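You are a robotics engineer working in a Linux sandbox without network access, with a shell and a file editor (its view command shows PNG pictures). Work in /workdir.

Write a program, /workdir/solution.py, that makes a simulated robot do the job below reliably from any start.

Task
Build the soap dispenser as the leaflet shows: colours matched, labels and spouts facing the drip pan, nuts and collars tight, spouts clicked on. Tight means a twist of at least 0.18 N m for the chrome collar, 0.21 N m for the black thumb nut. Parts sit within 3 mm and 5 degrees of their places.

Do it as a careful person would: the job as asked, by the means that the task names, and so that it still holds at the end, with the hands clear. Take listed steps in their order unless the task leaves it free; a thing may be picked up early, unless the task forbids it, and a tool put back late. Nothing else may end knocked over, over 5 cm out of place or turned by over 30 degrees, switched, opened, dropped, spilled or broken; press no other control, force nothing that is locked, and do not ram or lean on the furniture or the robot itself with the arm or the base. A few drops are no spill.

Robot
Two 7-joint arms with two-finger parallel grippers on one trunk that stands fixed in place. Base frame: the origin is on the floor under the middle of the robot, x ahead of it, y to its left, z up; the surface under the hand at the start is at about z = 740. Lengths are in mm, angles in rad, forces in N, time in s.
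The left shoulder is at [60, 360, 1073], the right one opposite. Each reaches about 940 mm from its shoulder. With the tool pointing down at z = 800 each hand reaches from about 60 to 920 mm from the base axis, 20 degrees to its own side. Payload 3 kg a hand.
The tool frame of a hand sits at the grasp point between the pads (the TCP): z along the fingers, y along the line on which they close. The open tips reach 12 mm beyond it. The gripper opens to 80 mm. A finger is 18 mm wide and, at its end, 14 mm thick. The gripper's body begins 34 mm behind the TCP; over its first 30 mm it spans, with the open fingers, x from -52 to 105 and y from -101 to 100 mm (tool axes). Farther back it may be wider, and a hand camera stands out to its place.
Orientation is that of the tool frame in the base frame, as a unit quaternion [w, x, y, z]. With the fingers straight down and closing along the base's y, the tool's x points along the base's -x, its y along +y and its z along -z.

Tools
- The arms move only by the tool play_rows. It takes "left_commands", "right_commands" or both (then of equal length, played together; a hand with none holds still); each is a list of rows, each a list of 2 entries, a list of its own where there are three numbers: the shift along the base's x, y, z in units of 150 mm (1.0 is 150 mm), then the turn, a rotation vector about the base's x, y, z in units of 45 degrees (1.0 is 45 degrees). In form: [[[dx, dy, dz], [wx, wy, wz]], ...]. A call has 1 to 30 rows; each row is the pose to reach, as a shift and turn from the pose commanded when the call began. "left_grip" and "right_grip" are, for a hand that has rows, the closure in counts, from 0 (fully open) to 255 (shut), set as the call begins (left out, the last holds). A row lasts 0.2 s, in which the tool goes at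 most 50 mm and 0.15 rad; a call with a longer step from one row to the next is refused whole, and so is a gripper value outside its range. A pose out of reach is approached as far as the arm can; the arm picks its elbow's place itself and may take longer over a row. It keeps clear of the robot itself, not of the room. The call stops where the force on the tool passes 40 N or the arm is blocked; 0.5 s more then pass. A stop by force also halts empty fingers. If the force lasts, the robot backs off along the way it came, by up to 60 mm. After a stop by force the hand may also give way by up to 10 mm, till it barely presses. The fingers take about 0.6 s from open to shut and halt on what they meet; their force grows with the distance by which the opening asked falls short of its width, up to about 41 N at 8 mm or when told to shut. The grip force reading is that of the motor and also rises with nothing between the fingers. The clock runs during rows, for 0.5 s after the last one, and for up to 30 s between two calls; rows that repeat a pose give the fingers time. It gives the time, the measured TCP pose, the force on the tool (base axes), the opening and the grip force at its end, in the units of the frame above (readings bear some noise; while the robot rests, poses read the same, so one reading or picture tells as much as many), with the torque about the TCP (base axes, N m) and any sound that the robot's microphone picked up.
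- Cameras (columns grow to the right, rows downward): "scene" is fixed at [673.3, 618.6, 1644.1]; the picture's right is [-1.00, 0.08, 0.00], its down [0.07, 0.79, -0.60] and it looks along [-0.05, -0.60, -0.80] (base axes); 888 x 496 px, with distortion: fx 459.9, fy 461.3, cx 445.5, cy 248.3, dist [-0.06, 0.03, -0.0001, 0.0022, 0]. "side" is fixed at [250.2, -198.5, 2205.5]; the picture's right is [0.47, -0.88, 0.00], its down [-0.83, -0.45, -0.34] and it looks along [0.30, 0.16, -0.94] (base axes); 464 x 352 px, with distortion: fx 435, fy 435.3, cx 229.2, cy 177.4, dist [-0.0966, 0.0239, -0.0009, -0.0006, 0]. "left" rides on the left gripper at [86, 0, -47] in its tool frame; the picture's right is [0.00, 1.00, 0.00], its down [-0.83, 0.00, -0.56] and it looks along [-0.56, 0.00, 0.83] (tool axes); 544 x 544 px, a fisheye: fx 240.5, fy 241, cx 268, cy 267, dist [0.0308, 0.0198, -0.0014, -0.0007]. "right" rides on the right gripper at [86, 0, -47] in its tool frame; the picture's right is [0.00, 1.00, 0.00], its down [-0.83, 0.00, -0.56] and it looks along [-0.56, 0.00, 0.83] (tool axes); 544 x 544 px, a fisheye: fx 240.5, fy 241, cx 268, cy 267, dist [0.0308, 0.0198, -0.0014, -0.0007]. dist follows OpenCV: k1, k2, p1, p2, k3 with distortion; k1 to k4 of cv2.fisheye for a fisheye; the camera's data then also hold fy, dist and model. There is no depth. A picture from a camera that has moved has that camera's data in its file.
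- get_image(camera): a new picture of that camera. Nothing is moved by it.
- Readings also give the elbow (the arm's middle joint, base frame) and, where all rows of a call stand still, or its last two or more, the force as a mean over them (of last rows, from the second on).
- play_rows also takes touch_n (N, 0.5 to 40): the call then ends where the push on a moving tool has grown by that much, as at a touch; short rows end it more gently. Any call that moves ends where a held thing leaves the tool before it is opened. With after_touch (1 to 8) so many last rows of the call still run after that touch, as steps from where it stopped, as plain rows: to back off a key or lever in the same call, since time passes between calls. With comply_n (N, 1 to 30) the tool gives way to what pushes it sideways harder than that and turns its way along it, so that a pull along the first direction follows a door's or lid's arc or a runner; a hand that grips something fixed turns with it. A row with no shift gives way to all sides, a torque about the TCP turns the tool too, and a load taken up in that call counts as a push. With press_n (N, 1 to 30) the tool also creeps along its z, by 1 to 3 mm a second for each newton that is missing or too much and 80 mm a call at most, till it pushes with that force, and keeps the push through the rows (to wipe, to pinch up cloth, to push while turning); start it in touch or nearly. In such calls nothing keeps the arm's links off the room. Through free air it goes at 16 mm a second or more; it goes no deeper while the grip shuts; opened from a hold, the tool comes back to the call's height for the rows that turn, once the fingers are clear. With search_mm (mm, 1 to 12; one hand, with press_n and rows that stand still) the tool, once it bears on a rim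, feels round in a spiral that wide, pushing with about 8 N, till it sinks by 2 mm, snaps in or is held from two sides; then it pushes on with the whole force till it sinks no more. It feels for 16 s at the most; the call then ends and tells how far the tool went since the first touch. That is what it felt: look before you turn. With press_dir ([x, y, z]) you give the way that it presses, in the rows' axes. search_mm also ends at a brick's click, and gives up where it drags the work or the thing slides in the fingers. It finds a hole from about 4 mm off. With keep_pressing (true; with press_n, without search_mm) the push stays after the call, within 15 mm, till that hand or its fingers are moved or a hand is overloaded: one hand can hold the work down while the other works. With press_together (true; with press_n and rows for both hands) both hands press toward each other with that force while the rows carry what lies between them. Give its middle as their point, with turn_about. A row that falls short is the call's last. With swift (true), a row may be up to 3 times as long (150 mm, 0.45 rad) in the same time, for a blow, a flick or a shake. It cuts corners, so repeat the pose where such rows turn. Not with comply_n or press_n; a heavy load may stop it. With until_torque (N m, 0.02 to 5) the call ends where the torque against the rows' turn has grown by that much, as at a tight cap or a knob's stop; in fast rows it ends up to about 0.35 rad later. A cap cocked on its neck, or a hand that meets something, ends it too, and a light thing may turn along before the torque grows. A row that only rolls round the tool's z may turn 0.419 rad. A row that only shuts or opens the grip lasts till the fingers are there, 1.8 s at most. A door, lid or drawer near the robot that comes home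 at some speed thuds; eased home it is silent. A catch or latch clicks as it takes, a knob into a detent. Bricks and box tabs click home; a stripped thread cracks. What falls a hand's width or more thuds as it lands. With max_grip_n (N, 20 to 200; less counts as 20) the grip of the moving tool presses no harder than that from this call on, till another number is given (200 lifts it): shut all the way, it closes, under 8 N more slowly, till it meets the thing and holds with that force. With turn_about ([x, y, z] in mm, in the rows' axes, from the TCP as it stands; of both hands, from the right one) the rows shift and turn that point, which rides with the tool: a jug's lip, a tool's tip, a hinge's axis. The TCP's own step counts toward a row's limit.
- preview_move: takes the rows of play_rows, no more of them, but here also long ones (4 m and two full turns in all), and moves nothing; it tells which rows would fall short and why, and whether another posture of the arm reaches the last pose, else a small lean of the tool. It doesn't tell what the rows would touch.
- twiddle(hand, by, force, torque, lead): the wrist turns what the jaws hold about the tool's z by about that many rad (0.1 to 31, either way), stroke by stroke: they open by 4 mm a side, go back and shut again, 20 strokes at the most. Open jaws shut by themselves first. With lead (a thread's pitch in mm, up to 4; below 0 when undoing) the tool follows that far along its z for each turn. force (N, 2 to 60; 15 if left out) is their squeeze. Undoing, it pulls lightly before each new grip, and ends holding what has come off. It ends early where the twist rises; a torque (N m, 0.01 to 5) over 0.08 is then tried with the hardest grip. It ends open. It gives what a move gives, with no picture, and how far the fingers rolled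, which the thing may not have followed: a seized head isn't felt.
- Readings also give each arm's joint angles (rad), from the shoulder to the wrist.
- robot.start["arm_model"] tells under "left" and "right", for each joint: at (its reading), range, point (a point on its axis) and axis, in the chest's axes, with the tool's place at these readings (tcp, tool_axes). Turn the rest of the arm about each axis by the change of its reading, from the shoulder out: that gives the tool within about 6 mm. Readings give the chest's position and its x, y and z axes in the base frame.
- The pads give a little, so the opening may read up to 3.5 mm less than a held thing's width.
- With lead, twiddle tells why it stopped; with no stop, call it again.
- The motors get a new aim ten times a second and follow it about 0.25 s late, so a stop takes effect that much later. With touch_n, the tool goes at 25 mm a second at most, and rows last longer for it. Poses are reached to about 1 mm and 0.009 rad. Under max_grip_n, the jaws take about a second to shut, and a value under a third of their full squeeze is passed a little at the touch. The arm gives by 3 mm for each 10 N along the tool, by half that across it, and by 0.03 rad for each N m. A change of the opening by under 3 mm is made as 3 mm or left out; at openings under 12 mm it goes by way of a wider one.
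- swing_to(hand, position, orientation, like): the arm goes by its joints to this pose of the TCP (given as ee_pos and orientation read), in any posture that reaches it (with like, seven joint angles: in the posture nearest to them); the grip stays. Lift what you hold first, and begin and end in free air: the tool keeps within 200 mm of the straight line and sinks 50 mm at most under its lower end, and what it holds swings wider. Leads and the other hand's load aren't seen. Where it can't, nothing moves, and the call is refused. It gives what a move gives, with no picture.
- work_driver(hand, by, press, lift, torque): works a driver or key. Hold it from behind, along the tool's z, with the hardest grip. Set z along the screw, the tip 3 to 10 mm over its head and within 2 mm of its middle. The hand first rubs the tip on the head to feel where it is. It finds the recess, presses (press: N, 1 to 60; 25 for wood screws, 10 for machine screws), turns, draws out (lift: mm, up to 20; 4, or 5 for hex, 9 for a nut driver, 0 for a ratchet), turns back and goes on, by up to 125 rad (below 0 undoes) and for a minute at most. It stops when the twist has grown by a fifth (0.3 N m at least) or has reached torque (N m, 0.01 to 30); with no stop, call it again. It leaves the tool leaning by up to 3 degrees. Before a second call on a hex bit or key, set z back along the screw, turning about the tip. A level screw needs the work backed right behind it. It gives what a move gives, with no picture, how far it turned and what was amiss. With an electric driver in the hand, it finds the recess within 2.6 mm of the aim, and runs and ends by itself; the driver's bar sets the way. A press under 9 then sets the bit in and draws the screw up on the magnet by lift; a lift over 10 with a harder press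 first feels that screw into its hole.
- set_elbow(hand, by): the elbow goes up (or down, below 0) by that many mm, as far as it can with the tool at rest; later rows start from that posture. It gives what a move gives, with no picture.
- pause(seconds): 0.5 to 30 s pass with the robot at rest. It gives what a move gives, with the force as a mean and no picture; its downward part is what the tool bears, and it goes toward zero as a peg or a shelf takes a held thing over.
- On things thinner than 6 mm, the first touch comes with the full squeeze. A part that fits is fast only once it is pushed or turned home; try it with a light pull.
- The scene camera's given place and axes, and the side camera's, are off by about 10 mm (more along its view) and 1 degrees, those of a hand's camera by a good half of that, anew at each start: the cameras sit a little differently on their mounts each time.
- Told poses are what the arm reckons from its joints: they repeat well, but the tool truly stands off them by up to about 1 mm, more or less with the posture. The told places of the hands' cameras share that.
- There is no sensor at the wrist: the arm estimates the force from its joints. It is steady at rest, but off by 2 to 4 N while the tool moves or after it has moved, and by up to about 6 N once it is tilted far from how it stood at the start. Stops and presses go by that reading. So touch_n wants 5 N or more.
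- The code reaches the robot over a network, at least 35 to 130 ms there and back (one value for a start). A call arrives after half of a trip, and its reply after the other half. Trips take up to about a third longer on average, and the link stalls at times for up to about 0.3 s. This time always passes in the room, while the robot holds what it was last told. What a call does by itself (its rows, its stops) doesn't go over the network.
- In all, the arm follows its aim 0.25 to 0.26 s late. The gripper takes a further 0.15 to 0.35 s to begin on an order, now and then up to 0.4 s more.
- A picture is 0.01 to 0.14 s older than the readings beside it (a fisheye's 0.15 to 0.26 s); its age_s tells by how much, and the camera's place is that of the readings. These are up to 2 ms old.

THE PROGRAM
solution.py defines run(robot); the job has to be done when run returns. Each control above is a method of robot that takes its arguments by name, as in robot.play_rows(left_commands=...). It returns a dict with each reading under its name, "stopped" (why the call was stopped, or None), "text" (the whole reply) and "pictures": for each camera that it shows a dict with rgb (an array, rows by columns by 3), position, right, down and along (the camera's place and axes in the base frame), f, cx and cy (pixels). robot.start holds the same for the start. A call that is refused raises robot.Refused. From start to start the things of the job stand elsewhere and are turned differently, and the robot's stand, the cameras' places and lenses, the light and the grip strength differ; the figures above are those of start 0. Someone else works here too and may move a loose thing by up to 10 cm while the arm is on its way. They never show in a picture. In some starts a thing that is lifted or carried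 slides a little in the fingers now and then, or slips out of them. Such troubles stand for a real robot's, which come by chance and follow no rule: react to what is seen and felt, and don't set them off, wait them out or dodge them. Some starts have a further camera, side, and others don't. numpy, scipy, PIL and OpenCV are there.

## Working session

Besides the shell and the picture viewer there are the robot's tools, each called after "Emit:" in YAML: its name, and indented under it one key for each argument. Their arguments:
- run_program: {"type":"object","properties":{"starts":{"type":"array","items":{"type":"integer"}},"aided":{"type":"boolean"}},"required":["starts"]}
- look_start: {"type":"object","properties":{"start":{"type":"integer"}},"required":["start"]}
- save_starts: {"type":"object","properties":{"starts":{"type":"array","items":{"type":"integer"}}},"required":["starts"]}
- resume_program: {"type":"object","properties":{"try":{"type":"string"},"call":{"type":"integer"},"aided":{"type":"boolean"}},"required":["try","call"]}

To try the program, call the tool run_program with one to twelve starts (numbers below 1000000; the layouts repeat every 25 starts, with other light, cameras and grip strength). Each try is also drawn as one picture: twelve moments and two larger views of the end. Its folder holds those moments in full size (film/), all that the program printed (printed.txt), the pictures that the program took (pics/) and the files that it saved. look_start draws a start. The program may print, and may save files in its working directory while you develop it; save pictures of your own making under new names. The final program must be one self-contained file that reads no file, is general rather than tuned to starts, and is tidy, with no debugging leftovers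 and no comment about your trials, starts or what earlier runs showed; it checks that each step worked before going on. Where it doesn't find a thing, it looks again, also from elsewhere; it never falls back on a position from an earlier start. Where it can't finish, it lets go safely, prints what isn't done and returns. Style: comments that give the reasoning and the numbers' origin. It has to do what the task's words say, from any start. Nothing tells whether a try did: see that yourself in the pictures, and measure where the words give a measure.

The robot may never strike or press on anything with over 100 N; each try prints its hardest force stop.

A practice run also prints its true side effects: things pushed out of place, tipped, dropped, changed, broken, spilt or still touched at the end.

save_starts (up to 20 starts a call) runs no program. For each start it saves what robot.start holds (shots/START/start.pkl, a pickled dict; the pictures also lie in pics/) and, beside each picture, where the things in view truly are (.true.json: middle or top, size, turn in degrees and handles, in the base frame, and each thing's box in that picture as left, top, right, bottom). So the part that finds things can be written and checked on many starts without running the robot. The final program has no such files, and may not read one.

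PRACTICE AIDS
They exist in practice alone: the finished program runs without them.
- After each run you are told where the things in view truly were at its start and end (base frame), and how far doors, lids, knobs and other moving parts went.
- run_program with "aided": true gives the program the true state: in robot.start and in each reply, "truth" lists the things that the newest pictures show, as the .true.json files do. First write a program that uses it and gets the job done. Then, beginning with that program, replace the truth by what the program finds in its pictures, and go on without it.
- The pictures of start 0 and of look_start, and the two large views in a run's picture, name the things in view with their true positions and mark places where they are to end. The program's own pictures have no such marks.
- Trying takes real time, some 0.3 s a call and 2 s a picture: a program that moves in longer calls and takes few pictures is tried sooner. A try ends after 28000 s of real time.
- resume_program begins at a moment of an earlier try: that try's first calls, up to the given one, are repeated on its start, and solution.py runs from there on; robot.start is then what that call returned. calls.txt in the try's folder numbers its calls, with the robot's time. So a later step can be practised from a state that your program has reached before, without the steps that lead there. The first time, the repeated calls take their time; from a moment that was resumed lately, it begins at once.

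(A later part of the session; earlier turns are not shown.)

View /workdir/v/a.png

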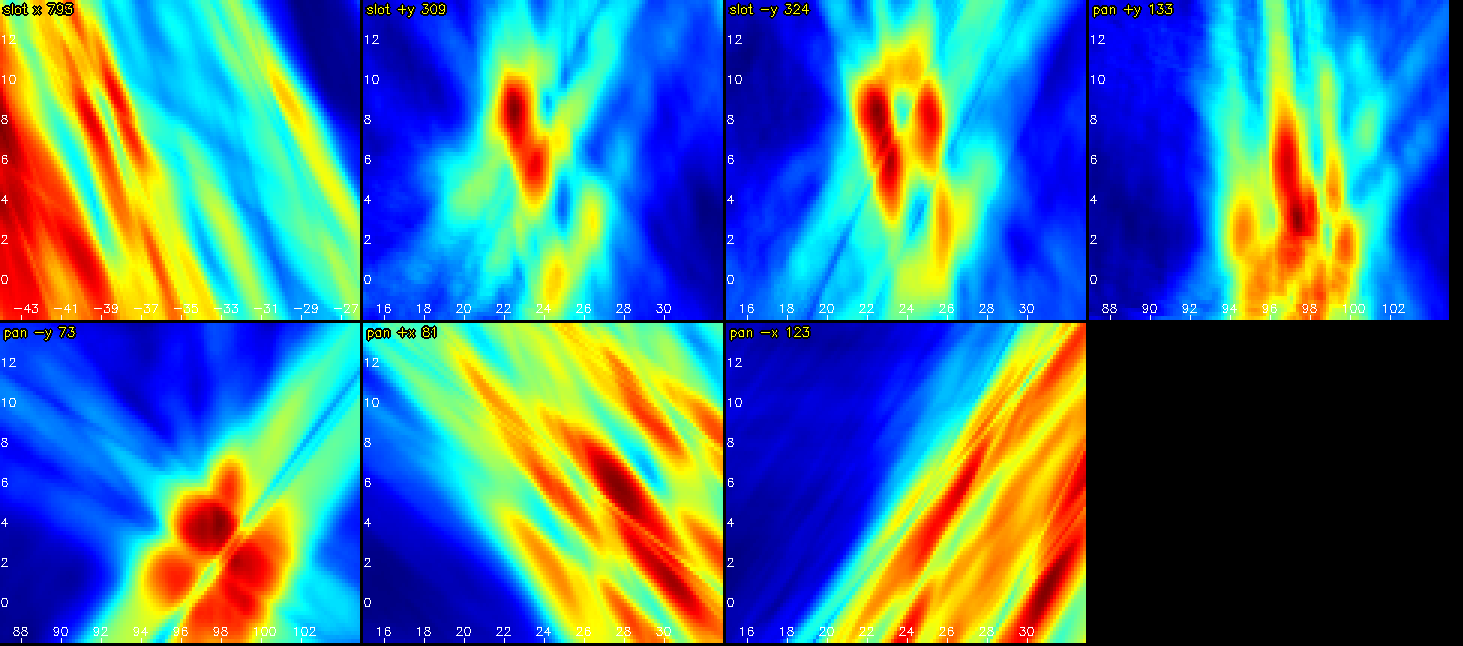

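```bash
cd /workdir && wc -l src/* && cat src/10_geometry.py src/20_parts.py
```

```text
   247 src/10_geometry.py
   221 src/20_parts.py
   234 src/30_vision.py
   120 src/32_search.py
   299 src/34_world.py
   156 src/40_arm.py
   247 src/50_plan.py
   213 src/55_scout.py
   341 src/60_job.py
  2078 total
import copy
import itertools
import types

import cv2
import numpy as np
from scipy import ndimage
from scipy.optimize import linprog
from scipy.spatial.transform import Rotation
from scipy.stats import siegelslopes

# --------------------------------------------------------------------------------------------
# Geometry. Lengths are in mm, angles in degrees unless said otherwise; a pose is a 4 x 4 matrix.
# --------------------------------------------------------------------------------------------

X, Y, Z = np.eye(3)


def unit(v):
    v = np.asarray(v, float)
    return v / (np.linalg.norm(v, axis=-1, keepdims=True) + 1e-12)


def pose(position=(0, 0, 0), axes=np.eye(3)):
    T = np.eye(4)
    T[:3, :3], T[:3, 3] = axes, position
    return T


def shift(*by):
    return pose(by if len(by) == 3 else by[0])


def turn(axis, degrees):
    return pose(axes=Rotation.from_rotvec(unit(axis) * np.radians(degrees)).as_matrix())


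def inverse(T):
    return pose(-T[:3, :3].T @ T[:3, 3], T[:3, :3].T)


def place(T, points):
    return np.asarray(points, float) @ T[:3, :3].T + T[:3, 3]


def about(point, T):
    """The motion T, with its turn taken about a point instead of the origin."""
    return shift(point) @ T @ shift(-np.asarray(point, float))


def screw(step):
    """The pose for a shift (mm) and a rotation vector (rad), given as six numbers."""
    return pose(step[:3], Rotation.from_rotvec(step[3:6]).as_matrix())


def rotation_vector(T):
    return Rotation.from_matrix(T[:3, :3]).as_rotvec()


def unscrew(T):
    return np.r_[T[:3, 3], rotation_vector(T)]


def angle_between(a, b):
    return np.degrees(np.arccos(np.clip(unit(a) @ unit(b), -1, 1)))


def swing(a, b):
    """The shortest turn that takes direction a to direction b."""
    axis = np.cross(a, b)
    if np.linalg.norm(axis) < 1e-9:
        axis = np.cross(a, X if abs(unit(a)[0]) < 0.9 else Y)
    return turn(axis, angle_between(a, b))


def apart(A, B):
    """How far two poses differ: (mm, degrees)."""
    return np.linalg.norm(A[:3, 3] - B[:3, 3]), np.degrees(np.linalg.norm(rotation_vector(inverse(A) @ B)))


def heading(v):
    return np.degrees(np.arctan2(v[1], v[0]))


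def wrap(degrees):
    return (degrees + 180) % 360 - 180


class Solids:
    """Boxes and cylinders (round about their z). They hide things and stand in the hand's way."""

    def __init__(self, frames=(), halves=(), rounds=(), fillets=()):
        self.frames = np.array(frames, float).reshape(-1, 4, 4)
        self.halves = np.array(halves, float).reshape(-1, 3)
        self.rounds = np.array(rounds, bool)
        self.fillets = np.array(fillets, float)

    def __add__(self, other):
        return Solids(*(np.concatenate([getattr(self, k), getattr(other, k)])
                        for k in ("frames", "halves", "rounds", "fillets")))

    def at(self, T):
        return Solids(T @ self.frames, self.halves, self.rounds, self.fillets)

    def only(self, keep):
        return Solids(self.frames[keep], self.halves[keep], self.rounds[keep], self.fillets[keep])

    def local(self, points):
        return (points[None] - self.frames[:, None, :3, 3]) @ self.frames[:, :3, :3]

    def distance(self, points):
        """For each point, the distance to the nearest solid; below 0 inside one."""
        if not len(self.frames) or not len(points):
            return np.full(len(points), 1e3)
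        p = np.abs(self.local(points))
        q = p - self.halves[:, None]
        r = self.rounds
        q[r, :, 0] = np.hypot(p[r, :, 0], p[r, :, 1]) - self.halves[r, :1]
        q[r, :, 1] = -1e3
        outside = np.sqrt((np.maximum(q, 0) ** 2).sum(-1))
        return (outside + np.minimum(q.max(-1), 0)).min(0)

    def cut(self, points, ends, grow):
        """Where the ways from the points to the ends enter and leave each solid, from 0 to 1."""
        half = np.maximum(self.halves + np.reshape(grow, (-1, 1)), 0.05)[:, None]
        a = self.local(points)
        d = self.local(ends) - a
        d[np.abs(d) < 1e-9] = 1e-9
        t0, t1 = (-half - a) / d, (half - a) / d
        enter, leave = np.minimum(t0, t1).max(-1), np.maximum(t0, t1).min(-1)
        r = self.rounds
        if r.any():
            aa, dd = a[r, :, :2], d[r, :, :2]
            qa, qb = (dd * dd).sum(-1), (aa * dd).sum(-1)
            disc = qb * qb - qa * ((aa * aa).sum(-1) - half[r, :, 0] ** 2)
            root = np.sqrt(np.maximum(disc, 0))
            enter[r] = np.where(disc > 0, np.maximum(enter[r], (-qb - root) / qa), np.inf)
            leave[r] = np.minimum(leave[r], (-qb + root) / qa)
        return enter, leave

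    def hide(self, points, eye, grow=0.0):
        """Which of the points cannot be seen from the eye."""
        if not len(self.frames) or not len(points):
            return np.zeros(len(points), bool)
        # Only solids near the bundle of sight lines need the exact test.
        middle = points.mean(0)
        to_eye = eye - middle
        centres = self.frames[:, :3, 3] - middle
        along = np.clip(centres @ to_eye / (to_eye @ to_eye), 0, 1)
        off = np.linalg.norm(centres - along[:, None] * to_eye, axis=1)
        spread = np.linalg.norm(points - middle, axis=1).max()
        near = self.only(off < spread + np.linalg.norm(self.halves, axis=1) + abs(grow))
        # A solid shrinks by a little more than its fillet takes off a corner (0.3 r), so that it
        # does not hide its own edges.
        enter, leave = near.cut(points, eye[None], grow - 0.2 - 0.32 * near.fillets)
        return ((enter < leave) & (leave > 0) & (enter < 1)).any(0)

    def skin(self, spacing):
        """Points spread over the solids' surfaces."""
        out = []
        for frame, half, is_round in zip(self.frames, self.halves, self.rounds):
            axes = [np.linspace(-h, h, int(np.ceil(2 * h / spacing)) + 1) for h in half]
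            if is_round:
                rings = [(half[0], z) for z in axes[2]]
                rings += [(r, z) for r in np.arange(0, half[0] - 1, spacing) for z in (-half[2], half[2])]
                for r, z in rings:
                    a = np.linspace(0, 2 * np.pi, int(2 * np.pi * r / spacing) + 4, endpoint=False)
                    out.append(place(frame, np.stack([r * np.cos(a), r * np.sin(a), z + 0 * a], 1)))
            else:
                p = np.stack(np.meshgrid(*axes), -1).reshape(-1, 3)
                out.append(place(frame, p[(np.abs(p) > half - 1e-6).any(1)]))
        return np.concatenate(out) if out else np.zeros((0, 3))


class Shape:
    """A part's model: points along the edges that pictures show, and the solids it is made of.

    Each edge point has a tangent, the normals of the two faces that meet there, and a radius by
    which the edge is rounded. The side of a cylinder is its axis with that radius and no faces.
    """

    def __init__(self, spacing=2.5):
        self.spacing = spacing
        self.edges = np.zeros((0, 14))
        self.solids = Solids()

    def add(self, points, tangent, face1, face2, radius=0.0, crease=True):
        n = len(points)
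        columns = [np.broadcast_to(c, (n, 3)) for c in (points, tangent, face1, face2)]
        self.edges = np.vstack([self.edges, np.column_stack(columns + [np.full(n, radius), np.full(n, crease)])])

    def line(self, a, b, face1, face2, radius=0.0, crease=True):
        a, b = np.array(a, float), np.array(b, float)
        n = max(1, int(np.linalg.norm(b - a) / self.spacing + 0.537))
        self.add(a + np.outer((np.arange(n) + 0.5) / n, b - a), unit(b - a), face1, face2, radius, crease)

    def ring(self, radius, z, up, outward=1, fillet=0.0, centre=(0, 0), crease=True):
        """The rim of a cylinder's end (facing up or down), or of a hole in it (outward = -1)."""
        n = max(10, int(2 * np.pi * radius / self.spacing + 0.537))
        a = (np.arange(n) + 0.5) * 2 * np.pi / n
        out = np.stack([np.cos(a), np.sin(a), 0 * a], 1)
        self.add(out * (radius - outward * fillet) + [*centre, z - up * fillet], np.cross(Z, out),
                 outward * out, up * Z, fillet, crease)

    def block(self, low, high, fillet=0.0, frame=np.eye(4), is_round=False):
        low, high = np.array(low, float), np.array(high, float)
        self.solids += Solids([frame @ shift((low + high) / 2)], [(high - low) / 2], [is_round], [fillet])

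    def box(self, low, high, fillet=0.0, frame=np.eye(4), crease=True, foot=True, solid=True):
        if solid:
            self.block(low, high, fillet, frame)
        inner = np.array([np.add(low, fillet), np.subtract(high, fillet)], float)
        for k, i, j in itertools.product(range(3), range(2), range(2)):
            u, v = (k + 1) % 3, (k + 2) % 3
            ends = inner.copy()
            ends[:, u], ends[:, v] = inner[i, u], inner[j, v]
            if foot or ends[1, 2] > inner[0, 2]:
                self.line(*place(frame, ends), (2 * i - 1) * frame[:3, u], (2 * j - 1) * frame[:3, v], fillet, crease)

    def cylinder(self, radius, z0, z1, fillet=0.0, centre=(0, 0), ends=(-1, 1), sides=True):
        cx, cy = centre
        self.block((cx - radius, cy - radius, z0), (cx + radius, cy + radius, z1), fillet, is_round=True)
        for up in ends:
            self.ring(radius, z1 if up > 0 else z0, up, 1, fillet, centre)
        if sides:
            bottom, top = (cx, cy, z0 + fillet), (cx, cy, z1 - fillet)
            self.line(bottom, top, 0 * Z, 0 * Z, radius)
            self.line(top, bottom, 0 * Z, 0 * Z, radius)

    def contour(self, T, eye):
        """The edges that face the eye: points, tangents, outward normals, and which are outline."""
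        e = self.edges
        points, tangent, face1, face2, radius = e[:, :3], e[:, 3:6], e[:, 6:9], e[:, 9:12], e[:, 12:13]
        sight = place(inverse(T), eye) - points
        across = sight - tangent * (sight * tangent).sum(1, keepdims=True)
        side = unit(np.cross(tangent, sight))
        both = face1 + face2
        side[(side * both).sum(1) < 0] *= -1
        front1, front2 = (face1 * sight).sum(1) > 0, (face2 * sight).sum(1) > 0
        outline = (front1 != front2) | ~both.any(1)
        # A rounded edge shows where the sight line grazes it.
        sine = np.minimum(radius / np.linalg.norm(across, axis=1, keepdims=True), 0.9)
        grazed = side * np.sqrt(1 - sine ** 2) + unit(across) * sine
        points = points + radius * np.where(outline[:, None], grazed, unit(both))
        keep = outline | (front1 & front2 & (e[:, 13] > 0))
        R = T[:3, :3]
        return place(T, points[keep]), tangent[keep] @ R.T, side[keep] @ R.T, outline[keep], np.flatnonzero(keep)


# --------------------------------------------------------------------------------------------
# The kit. Sizes were measured in close-up pictures. A part's frame has z up and x away from the
# drip pan, as it sits in the dispenser.
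# --------------------------------------------------------------------------------------------

TABLE, MAT = 740.0, 8.0                    # the table's height (from the task), the mat's thickness
PITCH, POSTS = 72.0, 130.0                 # from the middle pocket to the next, and to a post
POCKETS = {"green": PITCH, "orange": 0.0, "purple": -PITCH}      # as on the leaflet
LABEL = np.array([(-24.5, y, z) for y in np.linspace(-10, 10, 7) for z in np.linspace(38, 71, 9)])      # on a flask

# By how much a threaded part sinks till it is tight, the thread's pitch, the TCP's height over the
# tight part (the pads then cover it from first to last), its width, and the twist asked for (N m).
THREADS = {"nut": types.SimpleNamespace(sink=6.9, pitch=1.25, height=16, width=27, twist=0.21),
           "collar": types.SimpleNamespace(sink=5.5, pitch=2.75, height=18, width=34, twist=0.18)}


def hand_solids(gap):
    """The gripper in its tool frame: fingers (the first four solids), body, camera and wrist."""
    s = Shape()
    for side in (np.eye(4), turn(Z, 180)):
        s.block((-9, gap / 2, -7), (9, gap / 2 + 14.5, 12.25), frame=side)
        s.block((-10.5, gap / 2 + 1, -36), (10.5, gap / 2 + 26, -7), frame=side)
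    s.block((-22, -102, -110), (22, 102, -34))
    s.block((-52, -17, -78), (-22, 17, -42))
    s.block((-45, -45, -210), (45, 45, -105), is_round=True)
    s.block((22, -17, -80), (105, 17, -47))
    return s.solids


def pads_shape():
    """The outline of the two black pads at full opening, as the hand's camera sees it."""
    s = Shape(1)
    for side in (1, -1):
        corners = np.array([(8.8, 43, 9.5), (8.8, 49.6, 9.5), (8.8, 49.6, -4.95),
                            (-10.35, 49.6, -4.95), (-10.35, 43, -4.95)]) * (1, side, 1)
        for a, b in zip(corners, corners[1:]):
            s.line(a + unit(b - a), b - unit(b - a), X - Z, Z - X)
    return s


def mat_shape():
    s = Shape(12)
    s.box((-160, -390, -MAT), (160, 390, 0), foot=False)
    return s


def bench_shape():
    """In the mat's frame: the table, the mat, and what is fixed on and beside it."""
    s = Shape()
    s.block((-194, -594, -60), (420, 594, -MAT))
    s.block((-160, -390, -MAT), (160, 390, 0))
    s.block((90, -368, 90), (130, -202, 94))                     # the pump rack
    for y in (-368, -206):
        s.block((90, y, 0), (130, y + 4, 90))
    for y in (205, 275, 345):                                    # tile holders
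        s.block((-125, y - 25, 0), (-115, y + 25, 9))
    for y in (-100, 100):                                        # the bar's rests
        s.block((105, y - 5, 0), (141, y + 5, 12))
    for y in (-215, -280, -345):                                 # pegs
        s.block((22, y - 3, 0), (28, y + 3, 9), is_round=True)
    s.block((72, 426, -MAT), (360, 610, 70))                     # the tub of cloths
    s.block((95, 440, 70), (330, 595, 85))
    return s


def leaflet_shape():
    """An A3 sheet on a stand that slopes by 60 degrees, with 10 mm to spare at each side."""
    s = Shape(12)
    s.box((0, -220, -5), (305, 220, 1), frame=turn(Y, -60))
    s.block((-5, -220, 0), (5, 220, 8))
    return s


def base_shape():
    s = Shape(5)
    s.box((-100.4, -146.2, -12), (31.1, 146.2, 0), 1, crease=False)
    for y in POCKETS.values():
        for k in range(4):
            wall = shift(0, y, 0) @ turn(Z, 90 * k)
            s.block((25, -27.6, 0), (27.6, 27.6, 20.5), frame=wall)      # its flared lip shows no sharp edge
        for x in (-40, -32):                                     # the walls of the tile's slot
            s.block((x, y - 25, 0), (x + 2, y + 25, 10))
    for y in (-POSTS, POSTS):
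        s.spacing = 4
        s.cylinder(8, 0, 90, centre=(0, y), ends=(1,))
        s.spacing = 2
        s.cylinder(4, 90, 107, 0.5, centre=(0, y), ends=(1,))
    return s


def bar_shape():
    s = Shape(5)
    s.box((-21, -145, 0), (21, 145, 5), 0.3, solid=False)
    s.spacing = 3
    for y in POCKETS.values():
        s.ring(13, 5, 1, -1, centre=(0, y))
    for y in (-POSTS, POSTS):
        s.ring(4.2, 5, 1, -1, centre=(0, y))
    for x in (-21, 13):
        s.block((x, -145, 0), (x + 8, 145, 5))
    for y0, y1 in ((-145, -85.5), (-58.5, -13.5), (13.5, 58.5), (85.5, 145)):
        s.block((-13, y0, 0), (13, y1, 5))
    return s


def pan_shape():
    s = Shape(4)
    s.box((-23.5, -95, 0), (23.5, 95, 14), 1, crease=False, solid=False)
    s.block((-23.5, -95, 0), (23.5, 95, 4), 1)
    for k, (u, v) in enumerate([(23.5, 95), (95, 23.5)] * 2):
        s.block((u - 3, -v, 0), (u, v, 14), 1, turn(Z, 90 * k))
    return s


def grid_shape():
    s = Shape(6)
    for x in np.linspace(-18, 18, 5):
        s.box((x - 1.5, -87, 0), (x + 1.5, 87, 8), foot=abs(x) > 17)
    s.spacing = 2
    for y in (-91, -2, 87):
        s.box((-19.5, y, 0), (19.5, y + 4, 8), foot=y != -2)
    s.box((-2, -12, 8), (2, 12, 20), foot=False)
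    return s


def tile_shape():
    s = Shape(2)
    s.box((-2, -22, 0), (2, 22, 28), 0.5, crease=False)
    return s


def flask_shape():
    s = Shape(3)
    s.box((-24, -24, 0), (24, 24, 90), 5, crease=False)
    s.spacing = 2
    s.cylinder(12, 90, 111, 0.7, ends=(1,))
    s.ring(8.5, 111, 1, -1)
    return s


def pump_shape():
    """The origin is under the flange."""
    s = Shape(1.5)
    s.cylinder(4, 11, 31, 0.5, ends=(1,))
    s.cylinder(7, 2, 11, 0.5, ends=(1,))
    s.cylinder(12, 0, 2, 0.3)
    s.spacing = 3
    s.cylinder(7.5, -26, 0, ends=(-1,))
    s.cylinder(2.5, -90, -26, ends=())
    return s


def collar_shape():
    """Its side is a mirror and shows no edges; its top does."""
    s = Shape(2)
    s.block((-17, -17, 0), (17, 17, 17), 1, is_round=True)
    s.ring(16, 18, 1)
    s.ring(7.6, 18, 1, -1)
    return s


def nut_shape():
    """A knurled disc on a hub."""
    s = Shape(2)
    s.cylinder(8, 0, 4, ends=(-1,))
    s.cylinder(13.5, 4, 14.5, 0.5)
    s.ring(4, 14.5, 1, -1)
    s.ring(4, 0, -1, -1)
    return s


def spout_shape():
    s = Shape(2)
    s.cylinder(11.75, 0, 23, 1)
    s.ring(4.5, 0, -1, -1)
    s.box((-57.5, -3.8, -3.5), (-10, 3.8, 3.5), 0.5, shift(0, 0, 18.6) @ turn(Y, -3.5), crease=False)
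    return s


class Kind:
    """What is known of a kind of part.

    fold: in how many turns about z it is the same part (0: in any turn); looks: the same for its
    outline alone. lying: the turns that bring it to rest in other ways than upright. seen: the
    evidence that it has to reach, which is more than other things of the kit give for its shape.
    """

    def __init__(self, name, shape, fold=1, looks=None, tone=None, lying=(), seen=0.3):
        self.name, self.shape, self.fold, self.tone, self.seen = name, shape, fold, tone, seen
        self.looks = fold if looks is None else looks
        self.skin = shape.solids.skin(3 if np.ptp(shape.edges[:, :3]) < 350 else 40)
        self.middle = (self.skin.min(0) + self.skin.max(0)) / 2
        self.radius = np.linalg.norm(self.skin - self.middle, axis=1).max()
        self.rests = [self.resting(R) for R in (np.eye(4), *lying)]
        self.stands = name not in ("tile", "pump")               # these need a holder to stay upright

    def resting(self, R):
        """The pose that is turned so and has its lowest point at height 0."""
        return shift(0, 0, -place(R, self.skin)[:, 2].min()) @ R

    def nearest_rest(self, T):
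        """The way of resting that is nearest to a pose, be it turned about its z to a like outline."""
        spins = np.arange(self.looks) * 360 / self.looks if self.looks else [heading(T[2]) - 90]
        return max((rest @ turn(Z, -spin) for rest in self.rests for spin in spins), key=lambda rest: rest[2, :3] @ T[2, :3])


KINDS = {kind.name: kind for kind in (
    Kind("leaflet", leaflet_shape()),
    Kind("base", base_shape()),
    Kind("pan", pan_shape(), 2, seen=0.55),
    Kind("grid", grid_shape(), 2, seen=0.37),
    Kind("tile", tile_shape(), 1, 2, lying=[turn(Y, 90)]),
    Kind("flask", flask_shape(), 1, 4, lying=[turn(X, 90)]),
    Kind("bar", bar_shape(), 2),
    Kind("nut", nut_shape(), 0, tone="black", lying=[turn(X, 90), turn(X, 180)]),
    Kind("pump", pump_shape(), 0, lying=[turn(X, 84)]),
    Kind("collar", collar_shape(), 0, seen=0.5),
    # On its side a spout rests on its cylinder and the tip of its arm; upside down, on its top.
    Kind("spout", spout_shape(), lying=[turn(Y, -8) @ turn(X, 90), turn(Y, -8) @ turn(X, -90), turn(X, 180)]))}
```

```bash
cd /workdir && cat src/34_world.py src/40_arm.py
```

```text
# --------------------------------------------------------------------------------------------
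# The robot's picture of the bench: which part is where.
# --------------------------------------------------------------------------------------------

# Doubts for fit(), in mm and degrees along and about x, y and z.
FLAT = (6, 6, 0.1, 0.05, 0.05, 8)          # it lies flat and may only have slid
FREE = (6, 6, 4, 6, 6, 8)
SNUG = (1.2, 1.2, 0.3, 0.3, 0.3, 1.5)      # it sits in its place, which leaves it a little play


class Part:
    def __init__(self, kind, colour=None, y=0.0):
        self.kind, self.shape, self.y = KINDS[kind], KINDS[kind].shape, y
        self.tone = colour or self.kind.tone
        self.name = f"{colour} {kind}" if colour else kind
        self.T = None                      # its pose; None while that isn't known
        self.last = None                   # where it was last known to be
        self.host = self.on_host = None    # the part that it goes on, and its place in that one's frame
        self.placed = self.tight = False
        self.thread = THREADS[kind].sink if kind in THREADS else 0.0
        self.inspected = False             # whether it was seen from close by, from several sides
        self.misses = []                   # tool poses with which it was not got hold of
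        self.faces = None                  # while a flask's label isn't found: what was seen of each face

    def find(self, T):
        self.T, self.faces = T, np.zeros((4, 2)) if self.kind.name == "flask" else None

    def lose(self):
        self.last, self.T = self.last if self.T is None else self.T, None
        self.placed, self.inspected, self.misses = False, False, []

    @property
    def done(self):
        return self.placed and (self.tight or not self.thread)

    @property
    def seat(self):
        """Its place; until it is tight, on top of its thread."""
        host = self.host.T if self.host.placed else self.host.seat
        return host @ self.on_host @ shift(0, 0, 0 if self.tight else self.thread)

    @property
    def sits(self):
        """Whether it is in its place as nearly as pictures tell; a thread may still be undone."""
        seat, fold = self.seat, self.kind.fold
        x, y, z = place(inverse(seat), self.T[:3, 3])
        yaw = wrap(fold * heading((inverse(seat) @ self.T)[:3, 0])) / max(fold, 1)
        return self.upright and np.hypot(x, y) < 2.5 and -2.5 - self.thread * (not self.tight) < z < 2.5 and abs(yaw) < 4 and self.faces is None

    @property
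    def upright(self):
        return self.T[2, 2] > np.cos(np.radians(4))

    @property
    def middle(self):
        return place(self.T, self.kind.middle)

    @property
    def solids(self):
        return self.shape.solids.at(self.T)


class World:
    def __init__(self):
        self.mat = types.SimpleNamespace(shape=mat_shape(), T=None)
        self.bench = bench_shape().solids
        self.leaflet, self.base, self.pan, self.grid, self.bar = map(Part, ("leaflet", "base", "pan", "grid", "bar"))
        self.tiles, self.flasks, self.spouts = ([Part(kind, colour, y) for colour, y in POCKETS.items()]
                                                for kind in ("tile", "flask", "spout"))
        self.pumps, self.collars = ([Part(kind) for _ in POCKETS] for kind in ("pump", "collar"))
        self.nuts = [Part("nut"), Part("nut")]
        # In the order in which they are looked for: what is easy to tell comes first.
        self.parts = [self.base, self.bar, self.leaflet, *self.tiles, *self.pumps, *self.flasks, self.pan,
                      self.grid, *self.spouts, *self.nuts, *self.collars]
        self.reliefs = {}

    def known(self, *without):
        return [part for part in self.parts if part.T is not None and part not in without]

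    def solids(self, *without):
        return sum((part.solids for part in self.known(*without)), self.bench.at(self.mat.T))

    def relief(self, *without):
        """The relief of all that is known; that of the bench and the last one made are kept."""
        key = b"".join(part.T.tobytes() for part in self.known(*without))
        if self.reliefs.get("key") != key:
            if self.reliefs.get("mat") is not self.mat.T:
                self.reliefs.update(mat=self.mat.T, bench=Relief(self.bench.at(self.mat.T)).z)
            loose = sum((part.solids for part in self.known(*without)), Solids())
            self.reliefs.update(key=key, all=Relief(loose, self.reliefs["bench"]))
        return self.reliefs["all"]

    def ground(self, *without):
        """The height on which a thing may rest at given points: the relief without its thin walls."""
        level = cv2.morphologyEx(self.relief(*without).z, cv2.MORPH_OPEN, np.ones((11, 11)))
        return Relief(Solids(), np.maximum(level, TABLE)).at

    def best_views(self, part, T, views, count=6):
        """The views that show a part at this pose largest."""
        others, points = self.solids(part), place(T, part.shape.edges[::len(part.shape.edges) // 12 + 1, :3])
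        worth = [(view.sees(points) & ~others.hide(points, view.eye, -1)).mean()
                 / np.linalg.norm(points.mean(0) - view.eye) ** 2 for view in views]
        return [views[k] for k in np.argsort(worth)[::-1][:count] if worth[k] > 0.1 * max(worth)]

    def witness(self, part, T, views):
        """From 0 for no sign of a part at this pose to 1 for every edge in its place; and how much
        of its edges is in view, in points as seen from 200 mm."""
        others = self.solids(part)
        agreement, weight = np.sum([(0, 0)] + [view.evidence(part.shape, T, others, part.tone) for view in views], axis=0)
        return agreement / (weight + 3), weight

    def evidence(self, part, T, views):
        return self.witness(part, T, views)[0]

    def refine(self, part, T, views, doubt, reaches=(5, 4, 3, 2, 1.5), axes=np.eye(3)):
        """Fit a part from a guess some mm off. Gives (evidence, pose)."""
        others = self.solids(part)
        if part.tone in HUES and doubt[0] > 3:                   # the edge of a colour is found from farther off
            T = fit(part.shape, T, views, others, doubt, pose(place(T, part.kind.middle), axes), (14, 10, 7), part.tone)
        T = fit(part.shape, T, views, others, doubt, pose(place(T, part.kind.middle), axes), reaches)
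        return self.evidence(part, T, views), T

    def move(self, part, T):
        """Note that a part has moved, with all that sits on it."""
        for other in self.known():
            if other.placed and other.host is part:
                self.move(other, T @ inverse(part.T) @ other.T)
        part.T = T

    def label_shares(self, flask, views):
        """For each face of a flask: how much of the label's place was seen in its colour, and at all."""
        shares, others = np.zeros((4, 2)), self.solids(flask)
        for k, view in itertools.product(range(4), views):
            face = flask.T @ turn(Z, 90 * k)
            points = place(face, LABEL)
            sight = view.eye - points.mean(0)
            square_on = -face[:3, 0] @ unit(sight)
            if square_on > 0.25:
                weight = (view.sees(points) & ~others.hide(points, view.eye, 3)) * square_on * 200 ** 2 / (sight @ sight)
                shares[k] += np.mean(weight * sample(view.tones[flask.tone], view.project(points)[None])[0] / 255), weight.mean()
        return shares

    def find_label(self, flask, views):
        """Turn a flask's pose to put the label at its -x, once that is seen or three faces are seen bare."""
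        flask.faces += self.label_shares(flask, views)
        coloured, weight = flask.faces.T
        # A label shows under a sixth of the flask's colour; a bare face, even with glare, over a quarter.
        share = np.where(weight > 0.08, coloured / (weight + 1e-9), 0.23)
        if share.min() < 0.2 or (share > 0.26).sum() == 3:
            flask.T, flask.faces = flask.T @ turn(Z, 90 * share.argmin()), None

    def examine(self, part, T, views, ground):
        """Fit a part as lying flat and, on uneven ground, also as leaning. Gives (evidence, pose)."""
        skin, middle = place(T, part.kind.skin), place(T, part.kind.middle)
        heights = ground(middle + (skin - middle) * 1.2)
        heights = heights[heights < skin[:, 2].min() + 25]
        if not len(heights):
            return 0.0, T
        results = [self.refine_resting(part, shift(0, 0, z - skin[:, 2].min()) @ T, views, ground, FLAT)
                   for z in {np.percentile(heights, share, method="nearest") for share in (30, 70)}]
        if np.ptp(heights) > 3:
            results.append(self.refine_resting(part, settle(part.kind, T, ground), views, ground))
        return max(results, key=lambda result: result[0])

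    def refine_resting(self, part, T, views, ground, doubt=FREE):
        """Fit a part that has to end on the ground, neither over nor in it, and leaning by under 50
        degrees. A fit that is free in all six ways has to do a little better than a flat one."""
        evidence, T = self.refine(part, T, views, doubt)
        skin = place(T, part.kind.skin)
        floating = abs(np.percentile(skin[:, 2] - ground(skin), 2))
        toppled = part.kind.nearest_rest(T)[2, :3] @ T[2, :3] < 0.64
        return evidence - 0.02 * (doubt is FREE) - 0.03 * max(floating - 2, 0) - toppled, T

    def polish(self, part, evidence, T, views, ground):
        """A fit can catch on the wrong edges: try again from around it while that helps."""
        for _ in range(3):
            rest = part.kind.nearest_rest(T)
            R, middle = T @ inverse(rest), place(T, part.kind.middle)
            along, across = np.ptp(place(rest, part.kind.skin), axis=0)[:2] / 12 + 4
            hops = [shift(k * along, 0, 0) for k in (1, -1)] + [shift(0, k * across, 0) for k in (1, -1)]
            if part.kind.looks or rest[2, 2] < 0.9:
                hops += [turn(Z, k * min(25, 800 / part.kind.radius)) for k in (1, -1)]
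            level = shift(middle) @ swing(R[:3, 2], Z) @ pose(axes=R[:3, :3])
            results = [self.examine(part, level @ hop @ pose(axes=rest[:3, :3]) @ shift(-part.kind.middle), views, ground)
                       for hop in hops]
            if R[2, 2] < 0.99:
                results += [self.refine_resting(part, about(middle, turn(axis, k)) @ T, views, ground)
                            for axis in (X, Y) for k in (0, 10, -10)]
            best = max(results, key=lambda result: result[0])
            if best[0] < evidence + 0.015:
                break
            evidence, T = best
        return evidence, T

    def search(self, parts, views, low, high):
        """Look for lost parts between two corners (x, y); those that are found get their pose."""
        ground = self.ground()
        flat = Layers(views, low, high, ground)
        # A part that leans on a step has its foot on the lower ground beside it.
        lowest = lambda cells: ndimage.minimum_filter(ground(cells), 29)
        stepped = Layers(views, low, high, lowest)
        by_a_step = np.ptp([f(flat.cells[..., 2], 15) for f in (ndimage.minimum_filter, ndimage.maximum_filter)], axis=0) > 3
        for part in parts:
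            kind, results = part.kind, []
            if part.last is not None and part.host and part.host.placed and (near := self.best_views(part, part.seat, views)):
                evidence, T = self.refine(part, part.seat, near, FREE)
                if evidence > kind.seen + 0.1:                   # it is in its place, or caught on it
                    part.find(T)
                    continue

            def consider(layers, rest, count, fitter, allowed=True):
                span = 360 if rest[2, 2] ** 2 < 0.99 else 360 / kind.looks if kind.looks else 1
                # The turn between two tries moves the part's end by under two cells.
                yaws = np.arange(0, span, min(200 / kind.radius, 12))
                seeds = [seed for seed in layers.find(part.shape, rest, yaws, part.tone, 14, allowed)
                         if not self.collides(part, seed[1], 0.12)]
                for score, T in seeds[:count]:
                    near = self.best_views(part, T, views)
                    if near and score > 0.4 * seeds[0][0]:
                        evidence, T = fitter(part, T, near, ground)
                        if not self.collides(part, T):
                            # It is likeliest upright, and not on top of something else.
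                            perched = place(T, kind.skin)[:, 2].min() > TABLE + MAT + 3
                            results.append((evidence - 0.03 * (1 - T[2, 2]) - 0.12 * perched, T, near))
                results.sort(key=lambda result: -result[0])

            if part.last is not None and (near := self.best_views(part, part.last, views)):
                evidence, T = self.refine_resting(part, part.last, near, ground)
                results += [] if self.collides(part, T) else [(evidence, T, near)]
            for rest in kind.rests[0 if kind.stands else 1:]:
                consider(flat, rest, 4 if rest[2, 2] > 0.9 else 2, self.examine)
            if kind.radius < 45 and (not results or results[0][0] < kind.seen + 0.15):
                for degrees, axis in itertools.product((22, 44, 66), (X, -X, Y, -Y) if kind.looks else (X,)):
                    consider(stepped, kind.resting(turn(axis, degrees)), 2, self.refine_resting, by_a_step)
            if results and results[0][0] > 0.5 * kind.seen:
                evidence, T = self.polish(part, *results[0], ground)
                if evidence > kind.seen:
                    part.find(T)

    def collides(self, part, T, share=0.04):
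        """Whether more than a share of a part at this pose would be inside others, or it is off the table."""
        bench = self.bench.at(self.mat.T)
        others = sum((other.solids for other in self.known(part)), bench.only(slice(2, None)))
        skin = place(T, part.kind.skin[::len(part.kind.skin) // 150 + 1])
        on_table = bench.only([0]).distance(np.r_[skin.mean(0)[:2], TABLE - 1][None])[0] < 0
        distance = others.distance(skin)
        middles = np.reshape([other.middle for other in self.known(part)], (-1, 3))
        swallows = (part.shape.solids.at(T).distance(middles) < -4).any()
        return not on_table or swallows or (distance < -1).mean() > share or (distance < 1).mean() > 0.4 + share

    def find_mat(self, views):
        """Roughly, as the place where a teal rectangle of its size fits best. Gives how well, up to 1."""
        cells = np.stack(np.meshgrid(np.arange(350, 1250, 5.0), np.arange(-950, 950, 5.0), [TABLE + MAT], indexing="ij"), -1)[:, :, 0]
        teal, total = np.zeros((2, *cells.shape[:2]), np.float32)
        for view in views:
            weight = view.sees(cells.reshape(-1, 3), 4).reshape(total.shape) * (400 / np.linalg.norm(cells - view.eye, axis=-1)) ** 4
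            teal, total = teal + weight * sample(view.tones["teal"], view.project(cells)) / 255, total + weight
        teal, best = (teal / (total + 0.003)).astype(np.float32), 0
        patch = np.stack(np.meshgrid(*[np.arange(-460, 461, 5.0)] * 2, [-1], indexing="ij"), -1).reshape(-1, 3)
        for yaw in range(-15, 16, 3):
            distance = self.mat.shape.solids.at(turn(Z, yaw)).distance(patch).reshape(185, 185)
            # Teal counts most just inside the rim, and against it just outside.
            pattern = np.where(distance < 0, 1 + 2 * (distance > -25), -3 * (distance < 25))
            score = cv2.filter2D(teal, -1, (pattern / pattern[distance < 0].sum()).astype(np.float32), borderType=cv2.BORDER_CONSTANT)
            if score.max() > best:
                best, self.mat.T = score.max(), shift(cells.reshape(-1, 3)[score.argmax()]) @ turn(Z, yaw)
        return best

    def find_leaflet(self, views):
        """Its print, slid down the slope to the table, falls on the line of its foot."""
        behind = place(self.mat.T, (260, 0, 80))
        views = [view for view in views if np.linalg.norm(view.project(behind) - view.centre) < 190]
        x, y, z = place(inverse(self.mat.T), triangulate(views)).T
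        foot = x - (z + MAT) / np.tan(np.radians(60))
        keep = (foot > 150) & (foot < 300) & (z > 10) & (np.abs(y) < 400)
        if keep.sum() > 20:
            slope, at_middle = siegelslopes(foot[keep], y[keep])
            middle = np.percentile(y[keep & (np.abs(foot - slope * y - at_middle) < 4)], [1, 99]).mean()
            self.leaflet.T = self.mat.T @ shift(at_middle + slope * middle, middle, -MAT) @ turn(Z, -np.degrees(np.arctan(slope)))


def settle(kind, T, ground):
    """Let a part down onto uneven ground: tip it, with its top kept in place, while its middle sinks."""
    skin = kind.skin[::len(kind.skin) // 400 + 1]
    top = place(T, kind.middle)
    top[2] = place(T, skin)[:, 2].max()
    for limit in (0.15, 0.15, 0.08, 0.03):
        points = place(T, skin)
        arm, room = points - points.mean(0), points[:, 2] - ground(points)
        keep = room > -12                  # what is higher than that stands beside it, not under it
        if not keep.any():
            break
        sink, *tip = linprog([1, 0, 0], -np.c_[room * 0 + 1, arm[:, 1], -arm[:, 0]][keep], room[keep],
                             bounds=[(None, None), (-limit, limit), (-limit, limit)]).x
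        T = about(np.r_[top[:2], points[:, 2].mean()] if limit < 0.1 else top, screw(np.r_[0, 0, 0, tip, 0])) @ T
        T = shift(0, 0, points[:, 2].mean() + sink - place(T, skin)[:, 2].mean()) @ T
    return T


# --------------------------------------------------------------------------------------------
# The arms.
# --------------------------------------------------------------------------------------------

DOWN = turn(Y, 180)          # fingers straight down, the camera on the robot's side
ROW_MM, ROW_DEG, ROWS = 48.0, 8.3, 30      # a little under play_rows' 50 mm and 0.15 rad


def tool_at(position, yaw=0.0, pointing=-Z):
    """A tool pose: turned by yaw about the vertical, then leaned to point the given way."""
    return shift(position) @ swing(-Z, pointing) @ turn(Z, yaw) @ DOWN


def leaning(degrees, towards):
    """The direction that leans from straight down by so much, towards the given heading."""
    a, b = np.radians([degrees, towards])
    return np.array([np.sin(a) * np.cos(b), np.sin(a) * np.sin(b), -np.cos(a)])


def between(A, B, step=ROW_MM, angle=ROW_DEG):
    """Poses on the straight way from A (left out) to B."""
    distance, degrees = apart(A, B)
    n = max(1, int(np.ceil(max(distance / step, degrees / angle))))
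    way = np.r_[B[:3, 3] - A[:3, 3], rotation_vector(B @ inverse(A))]
    return [about(A[:3, 3], screw(way * k / n)) @ A for k in range(1, n + 1)]


class Arm:
    """One arm: what it can reach, and its moves. All arms share the latest readings."""

    # From arm_model: shoulder to elbow and elbow to wrist, the wrist's offset from the tool's
    # axis, how far behind the TCP that is, and the forearm's slant against its own joint axis.
    UPPER, FORE, OFFSET, BEHIND, SLANT = 326.6, 392.8, 88.0, 207.0, 12.1

    def __init__(self, robot, readings, name, model):
        self.robot, self.readings, self.name = robot, readings, name
        self.side = 1 if name == "left" else -1
        self.shoulder = np.add(readings["chest position"], model["point"][1])
        self.last_joint = np.array(model["range"][6])
        self.camera = Camera()
        self.view = None                   # its camera's latest picture
        self.part = self.hold = None       # what it holds, and that part's pose in the tool's frame
        self.width = 0.0                   # of that part, between the pads

    def read(self, key):
        return self.readings[f"{self.name}_{key}"]

    @property
    def told(self):
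        w, *v = self.read("orientation")
        return pose(self.read("ee_pos"), Rotation.from_quat([*v, w]).as_matrix())

    @property
    def pose(self):
        return self.camera.drift @ self.told

    @property
    def gap(self):
        return self.read("finger_gap")

    @property
    def holding(self):
        """The opening may read 3.5 mm under a held thing's width; empty jaws shut to 0."""
        return max(self.width - 4.5, 0.8) < self.gap < self.width + 2.5

    def twist(self, T):
        """The tool's yaw against the arm's own plane, which the last joint has to make up."""
        x, z = T[..., :3, 0], T[..., :3, 2]
        level = x - (x[..., 2:] / (z[..., 2:] - 1.000001)) * (z - Z)
        out = T[..., :3, 3] - self.BEHIND * z - self.shoulder
        degrees = np.degrees(np.arctan2(-level[..., 1], -level[..., 0]) - np.arctan2(out[..., 1], out[..., 0]))
        middle = self.side * np.degrees(self.last_joint.mean())
        return middle + wrap(degrees - middle)

    def posture(self, T):
        """For tool poses: mm of reach to spare, degrees to spare at the wrist, the wrist's place."""
        z = T[..., :3, 2]
        out = T[..., :3, 3] - self.BEHIND * z - self.shoulder
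        across = out - z * (out * z).sum(-1, keepdims=True)
        wrist = out - self.OFFSET * unit(across)
        span = np.linalg.norm(wrist, axis=-1)
        spare = self.UPPER + self.FORE - span
        cosine = (span ** 2 + self.FORE ** 2 - self.UPPER ** 2) / (2 * span * self.FORE)
        forearm = np.degrees(np.arcsin(wrist[..., 2] / span) - np.arccos(np.clip(cosine, -1, 1))) - self.SLANT
        pitch = np.degrees(np.arctan2(z[..., 2], (z * unit(out * [1, 1, 0])).sum(-1)))
        pitch = np.where(pitch > 0, pitch - 360, pitch)
        lean = np.degrees(np.arccos(np.clip(-z[..., 2], -1, 1)))
        # A lean is partly made by the forearm's roll, which uses up some of the last joint's range.
        half = np.degrees(np.ptp(self.last_joint)) / 2
        roll = half - np.abs(self.twist(T) - self.side * np.degrees(self.last_joint.mean())) - 0.3 * lean
        # The sixth joint lets the tool point up to 33 degrees beyond the forearm.
        return spare, np.minimum(roll, 33 - (pitch - forearm)), wrist + self.shoulder

    def reaches(self, T, spare=3.5):
        """Within 15 degrees of a joint's end the arm starts to give up position for turn."""
        length, degrees, _ = self.posture(T)
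        return (length >= spare) & (degrees >= 15)

    def drawn_in(self, T, spare=3.5):
        """The pose, moved towards the shoulder as far as it takes to bring it within reach."""
        for _ in range(3):
            T = shift(unit((self.shoulder - T[:3, 3]) * [1, 1, 0]) * max(spare - self.posture(T)[0], 0)) @ T
        return T

    def sweep(self, A, B):
        """Poses from A (left out) to B through free air: the long way round where the wrist needs
        it, and drawn in towards the shoulder where the straight way is out of reach."""
        twists = self.twist(A), self.twist(B)
        n = max(1, np.linalg.norm(B[:3, 3] - A[:3, 3]) / ROW_MM, abs(twists[1] - twists[0]) / 20,
                angle_between(A[:3, 2], B[:3, 2]) / 10)
        share = np.linspace(0, 1, 4 * int(np.ceil(n)) + 1)
        wanted = min(12, self.posture(A)[0], self.posture(B)[0])
        fine = [A]
        for s in share[1:-1]:
            T = tool_at(A[:3, 3] * (1 - s) + B[:3, 3] * s, 0, A[:3, 2] * (1 - s) + B[:3, 2] * s)
            fine.append(self.drawn_in(T @ turn(Z, self.twist(T) - twists[0] * (1 - s) - twists[1] * s), wanted))
        return self.pace(fine + [B])

    @staticmethod
    def pace(fine):
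        """Rows as long as are allowed, evenly along a finely given way."""
        steps = [apart(A, B) for A, B in zip(fine, fine[1:])]
        time = np.cumsum([0] + [max(d / ROW_MM, a / ROW_DEG, 1e-9) for d, a in steps])
        rows = []
        for t in np.linspace(0, time[-1], int(np.ceil(time[-1])) + 1)[1:]:
            k = min(np.searchsorted(time, t), len(time) - 1)
            A, B = fine[k - 1], fine[k]
            way = np.r_[B[:3, 3] - A[:3, 3], rotation_vector(B @ inverse(A))]
            rows.append(about(A[:3, 3], screw(way * (t - time[k - 1]) / (time[k] - time[k - 1]))) @ A)
        return rows

    def play(self, poses, gap=None, **options):
        """Go through the poses. Returns why the arm stopped, or None. The rows are reckoned from the
        measured pose, which takes out what the arm fell short by; under load its aim stays ahead."""
        origin, heard = self.pose, []
        for first in range(0, len(poses), ROWS):
            batch = poses[first:first + ROWS]
            rows = [[((T[:3, 3] - origin[:3, 3]) / 150).tolist(),
                     (rotation_vector(T @ inverse(origin)) / (np.pi / 4)).tolist()] for T in batch]
            if gap is not None:
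                options[self.name + "_grip"] = int(round(255 * (1 - gap / 80)))
            reply = self.robot.play_rows(**{self.name + "_commands": rows}, **options)
            heard.append(reply.get("heard") or "")
            self.readings.update(reply, heard=" ".join(heard))
            if reply["stopped"]:
                return reply["stopped"]
            origin = batch[-1]
        return None

    def line(self, T, step=ROW_MM, rest=0, **options):
        return self.play(between(self.pose, T, step) + [T] * rest, **options)

    def grip(self, gap):
        return self.play([self.pose], gap=gap)
```

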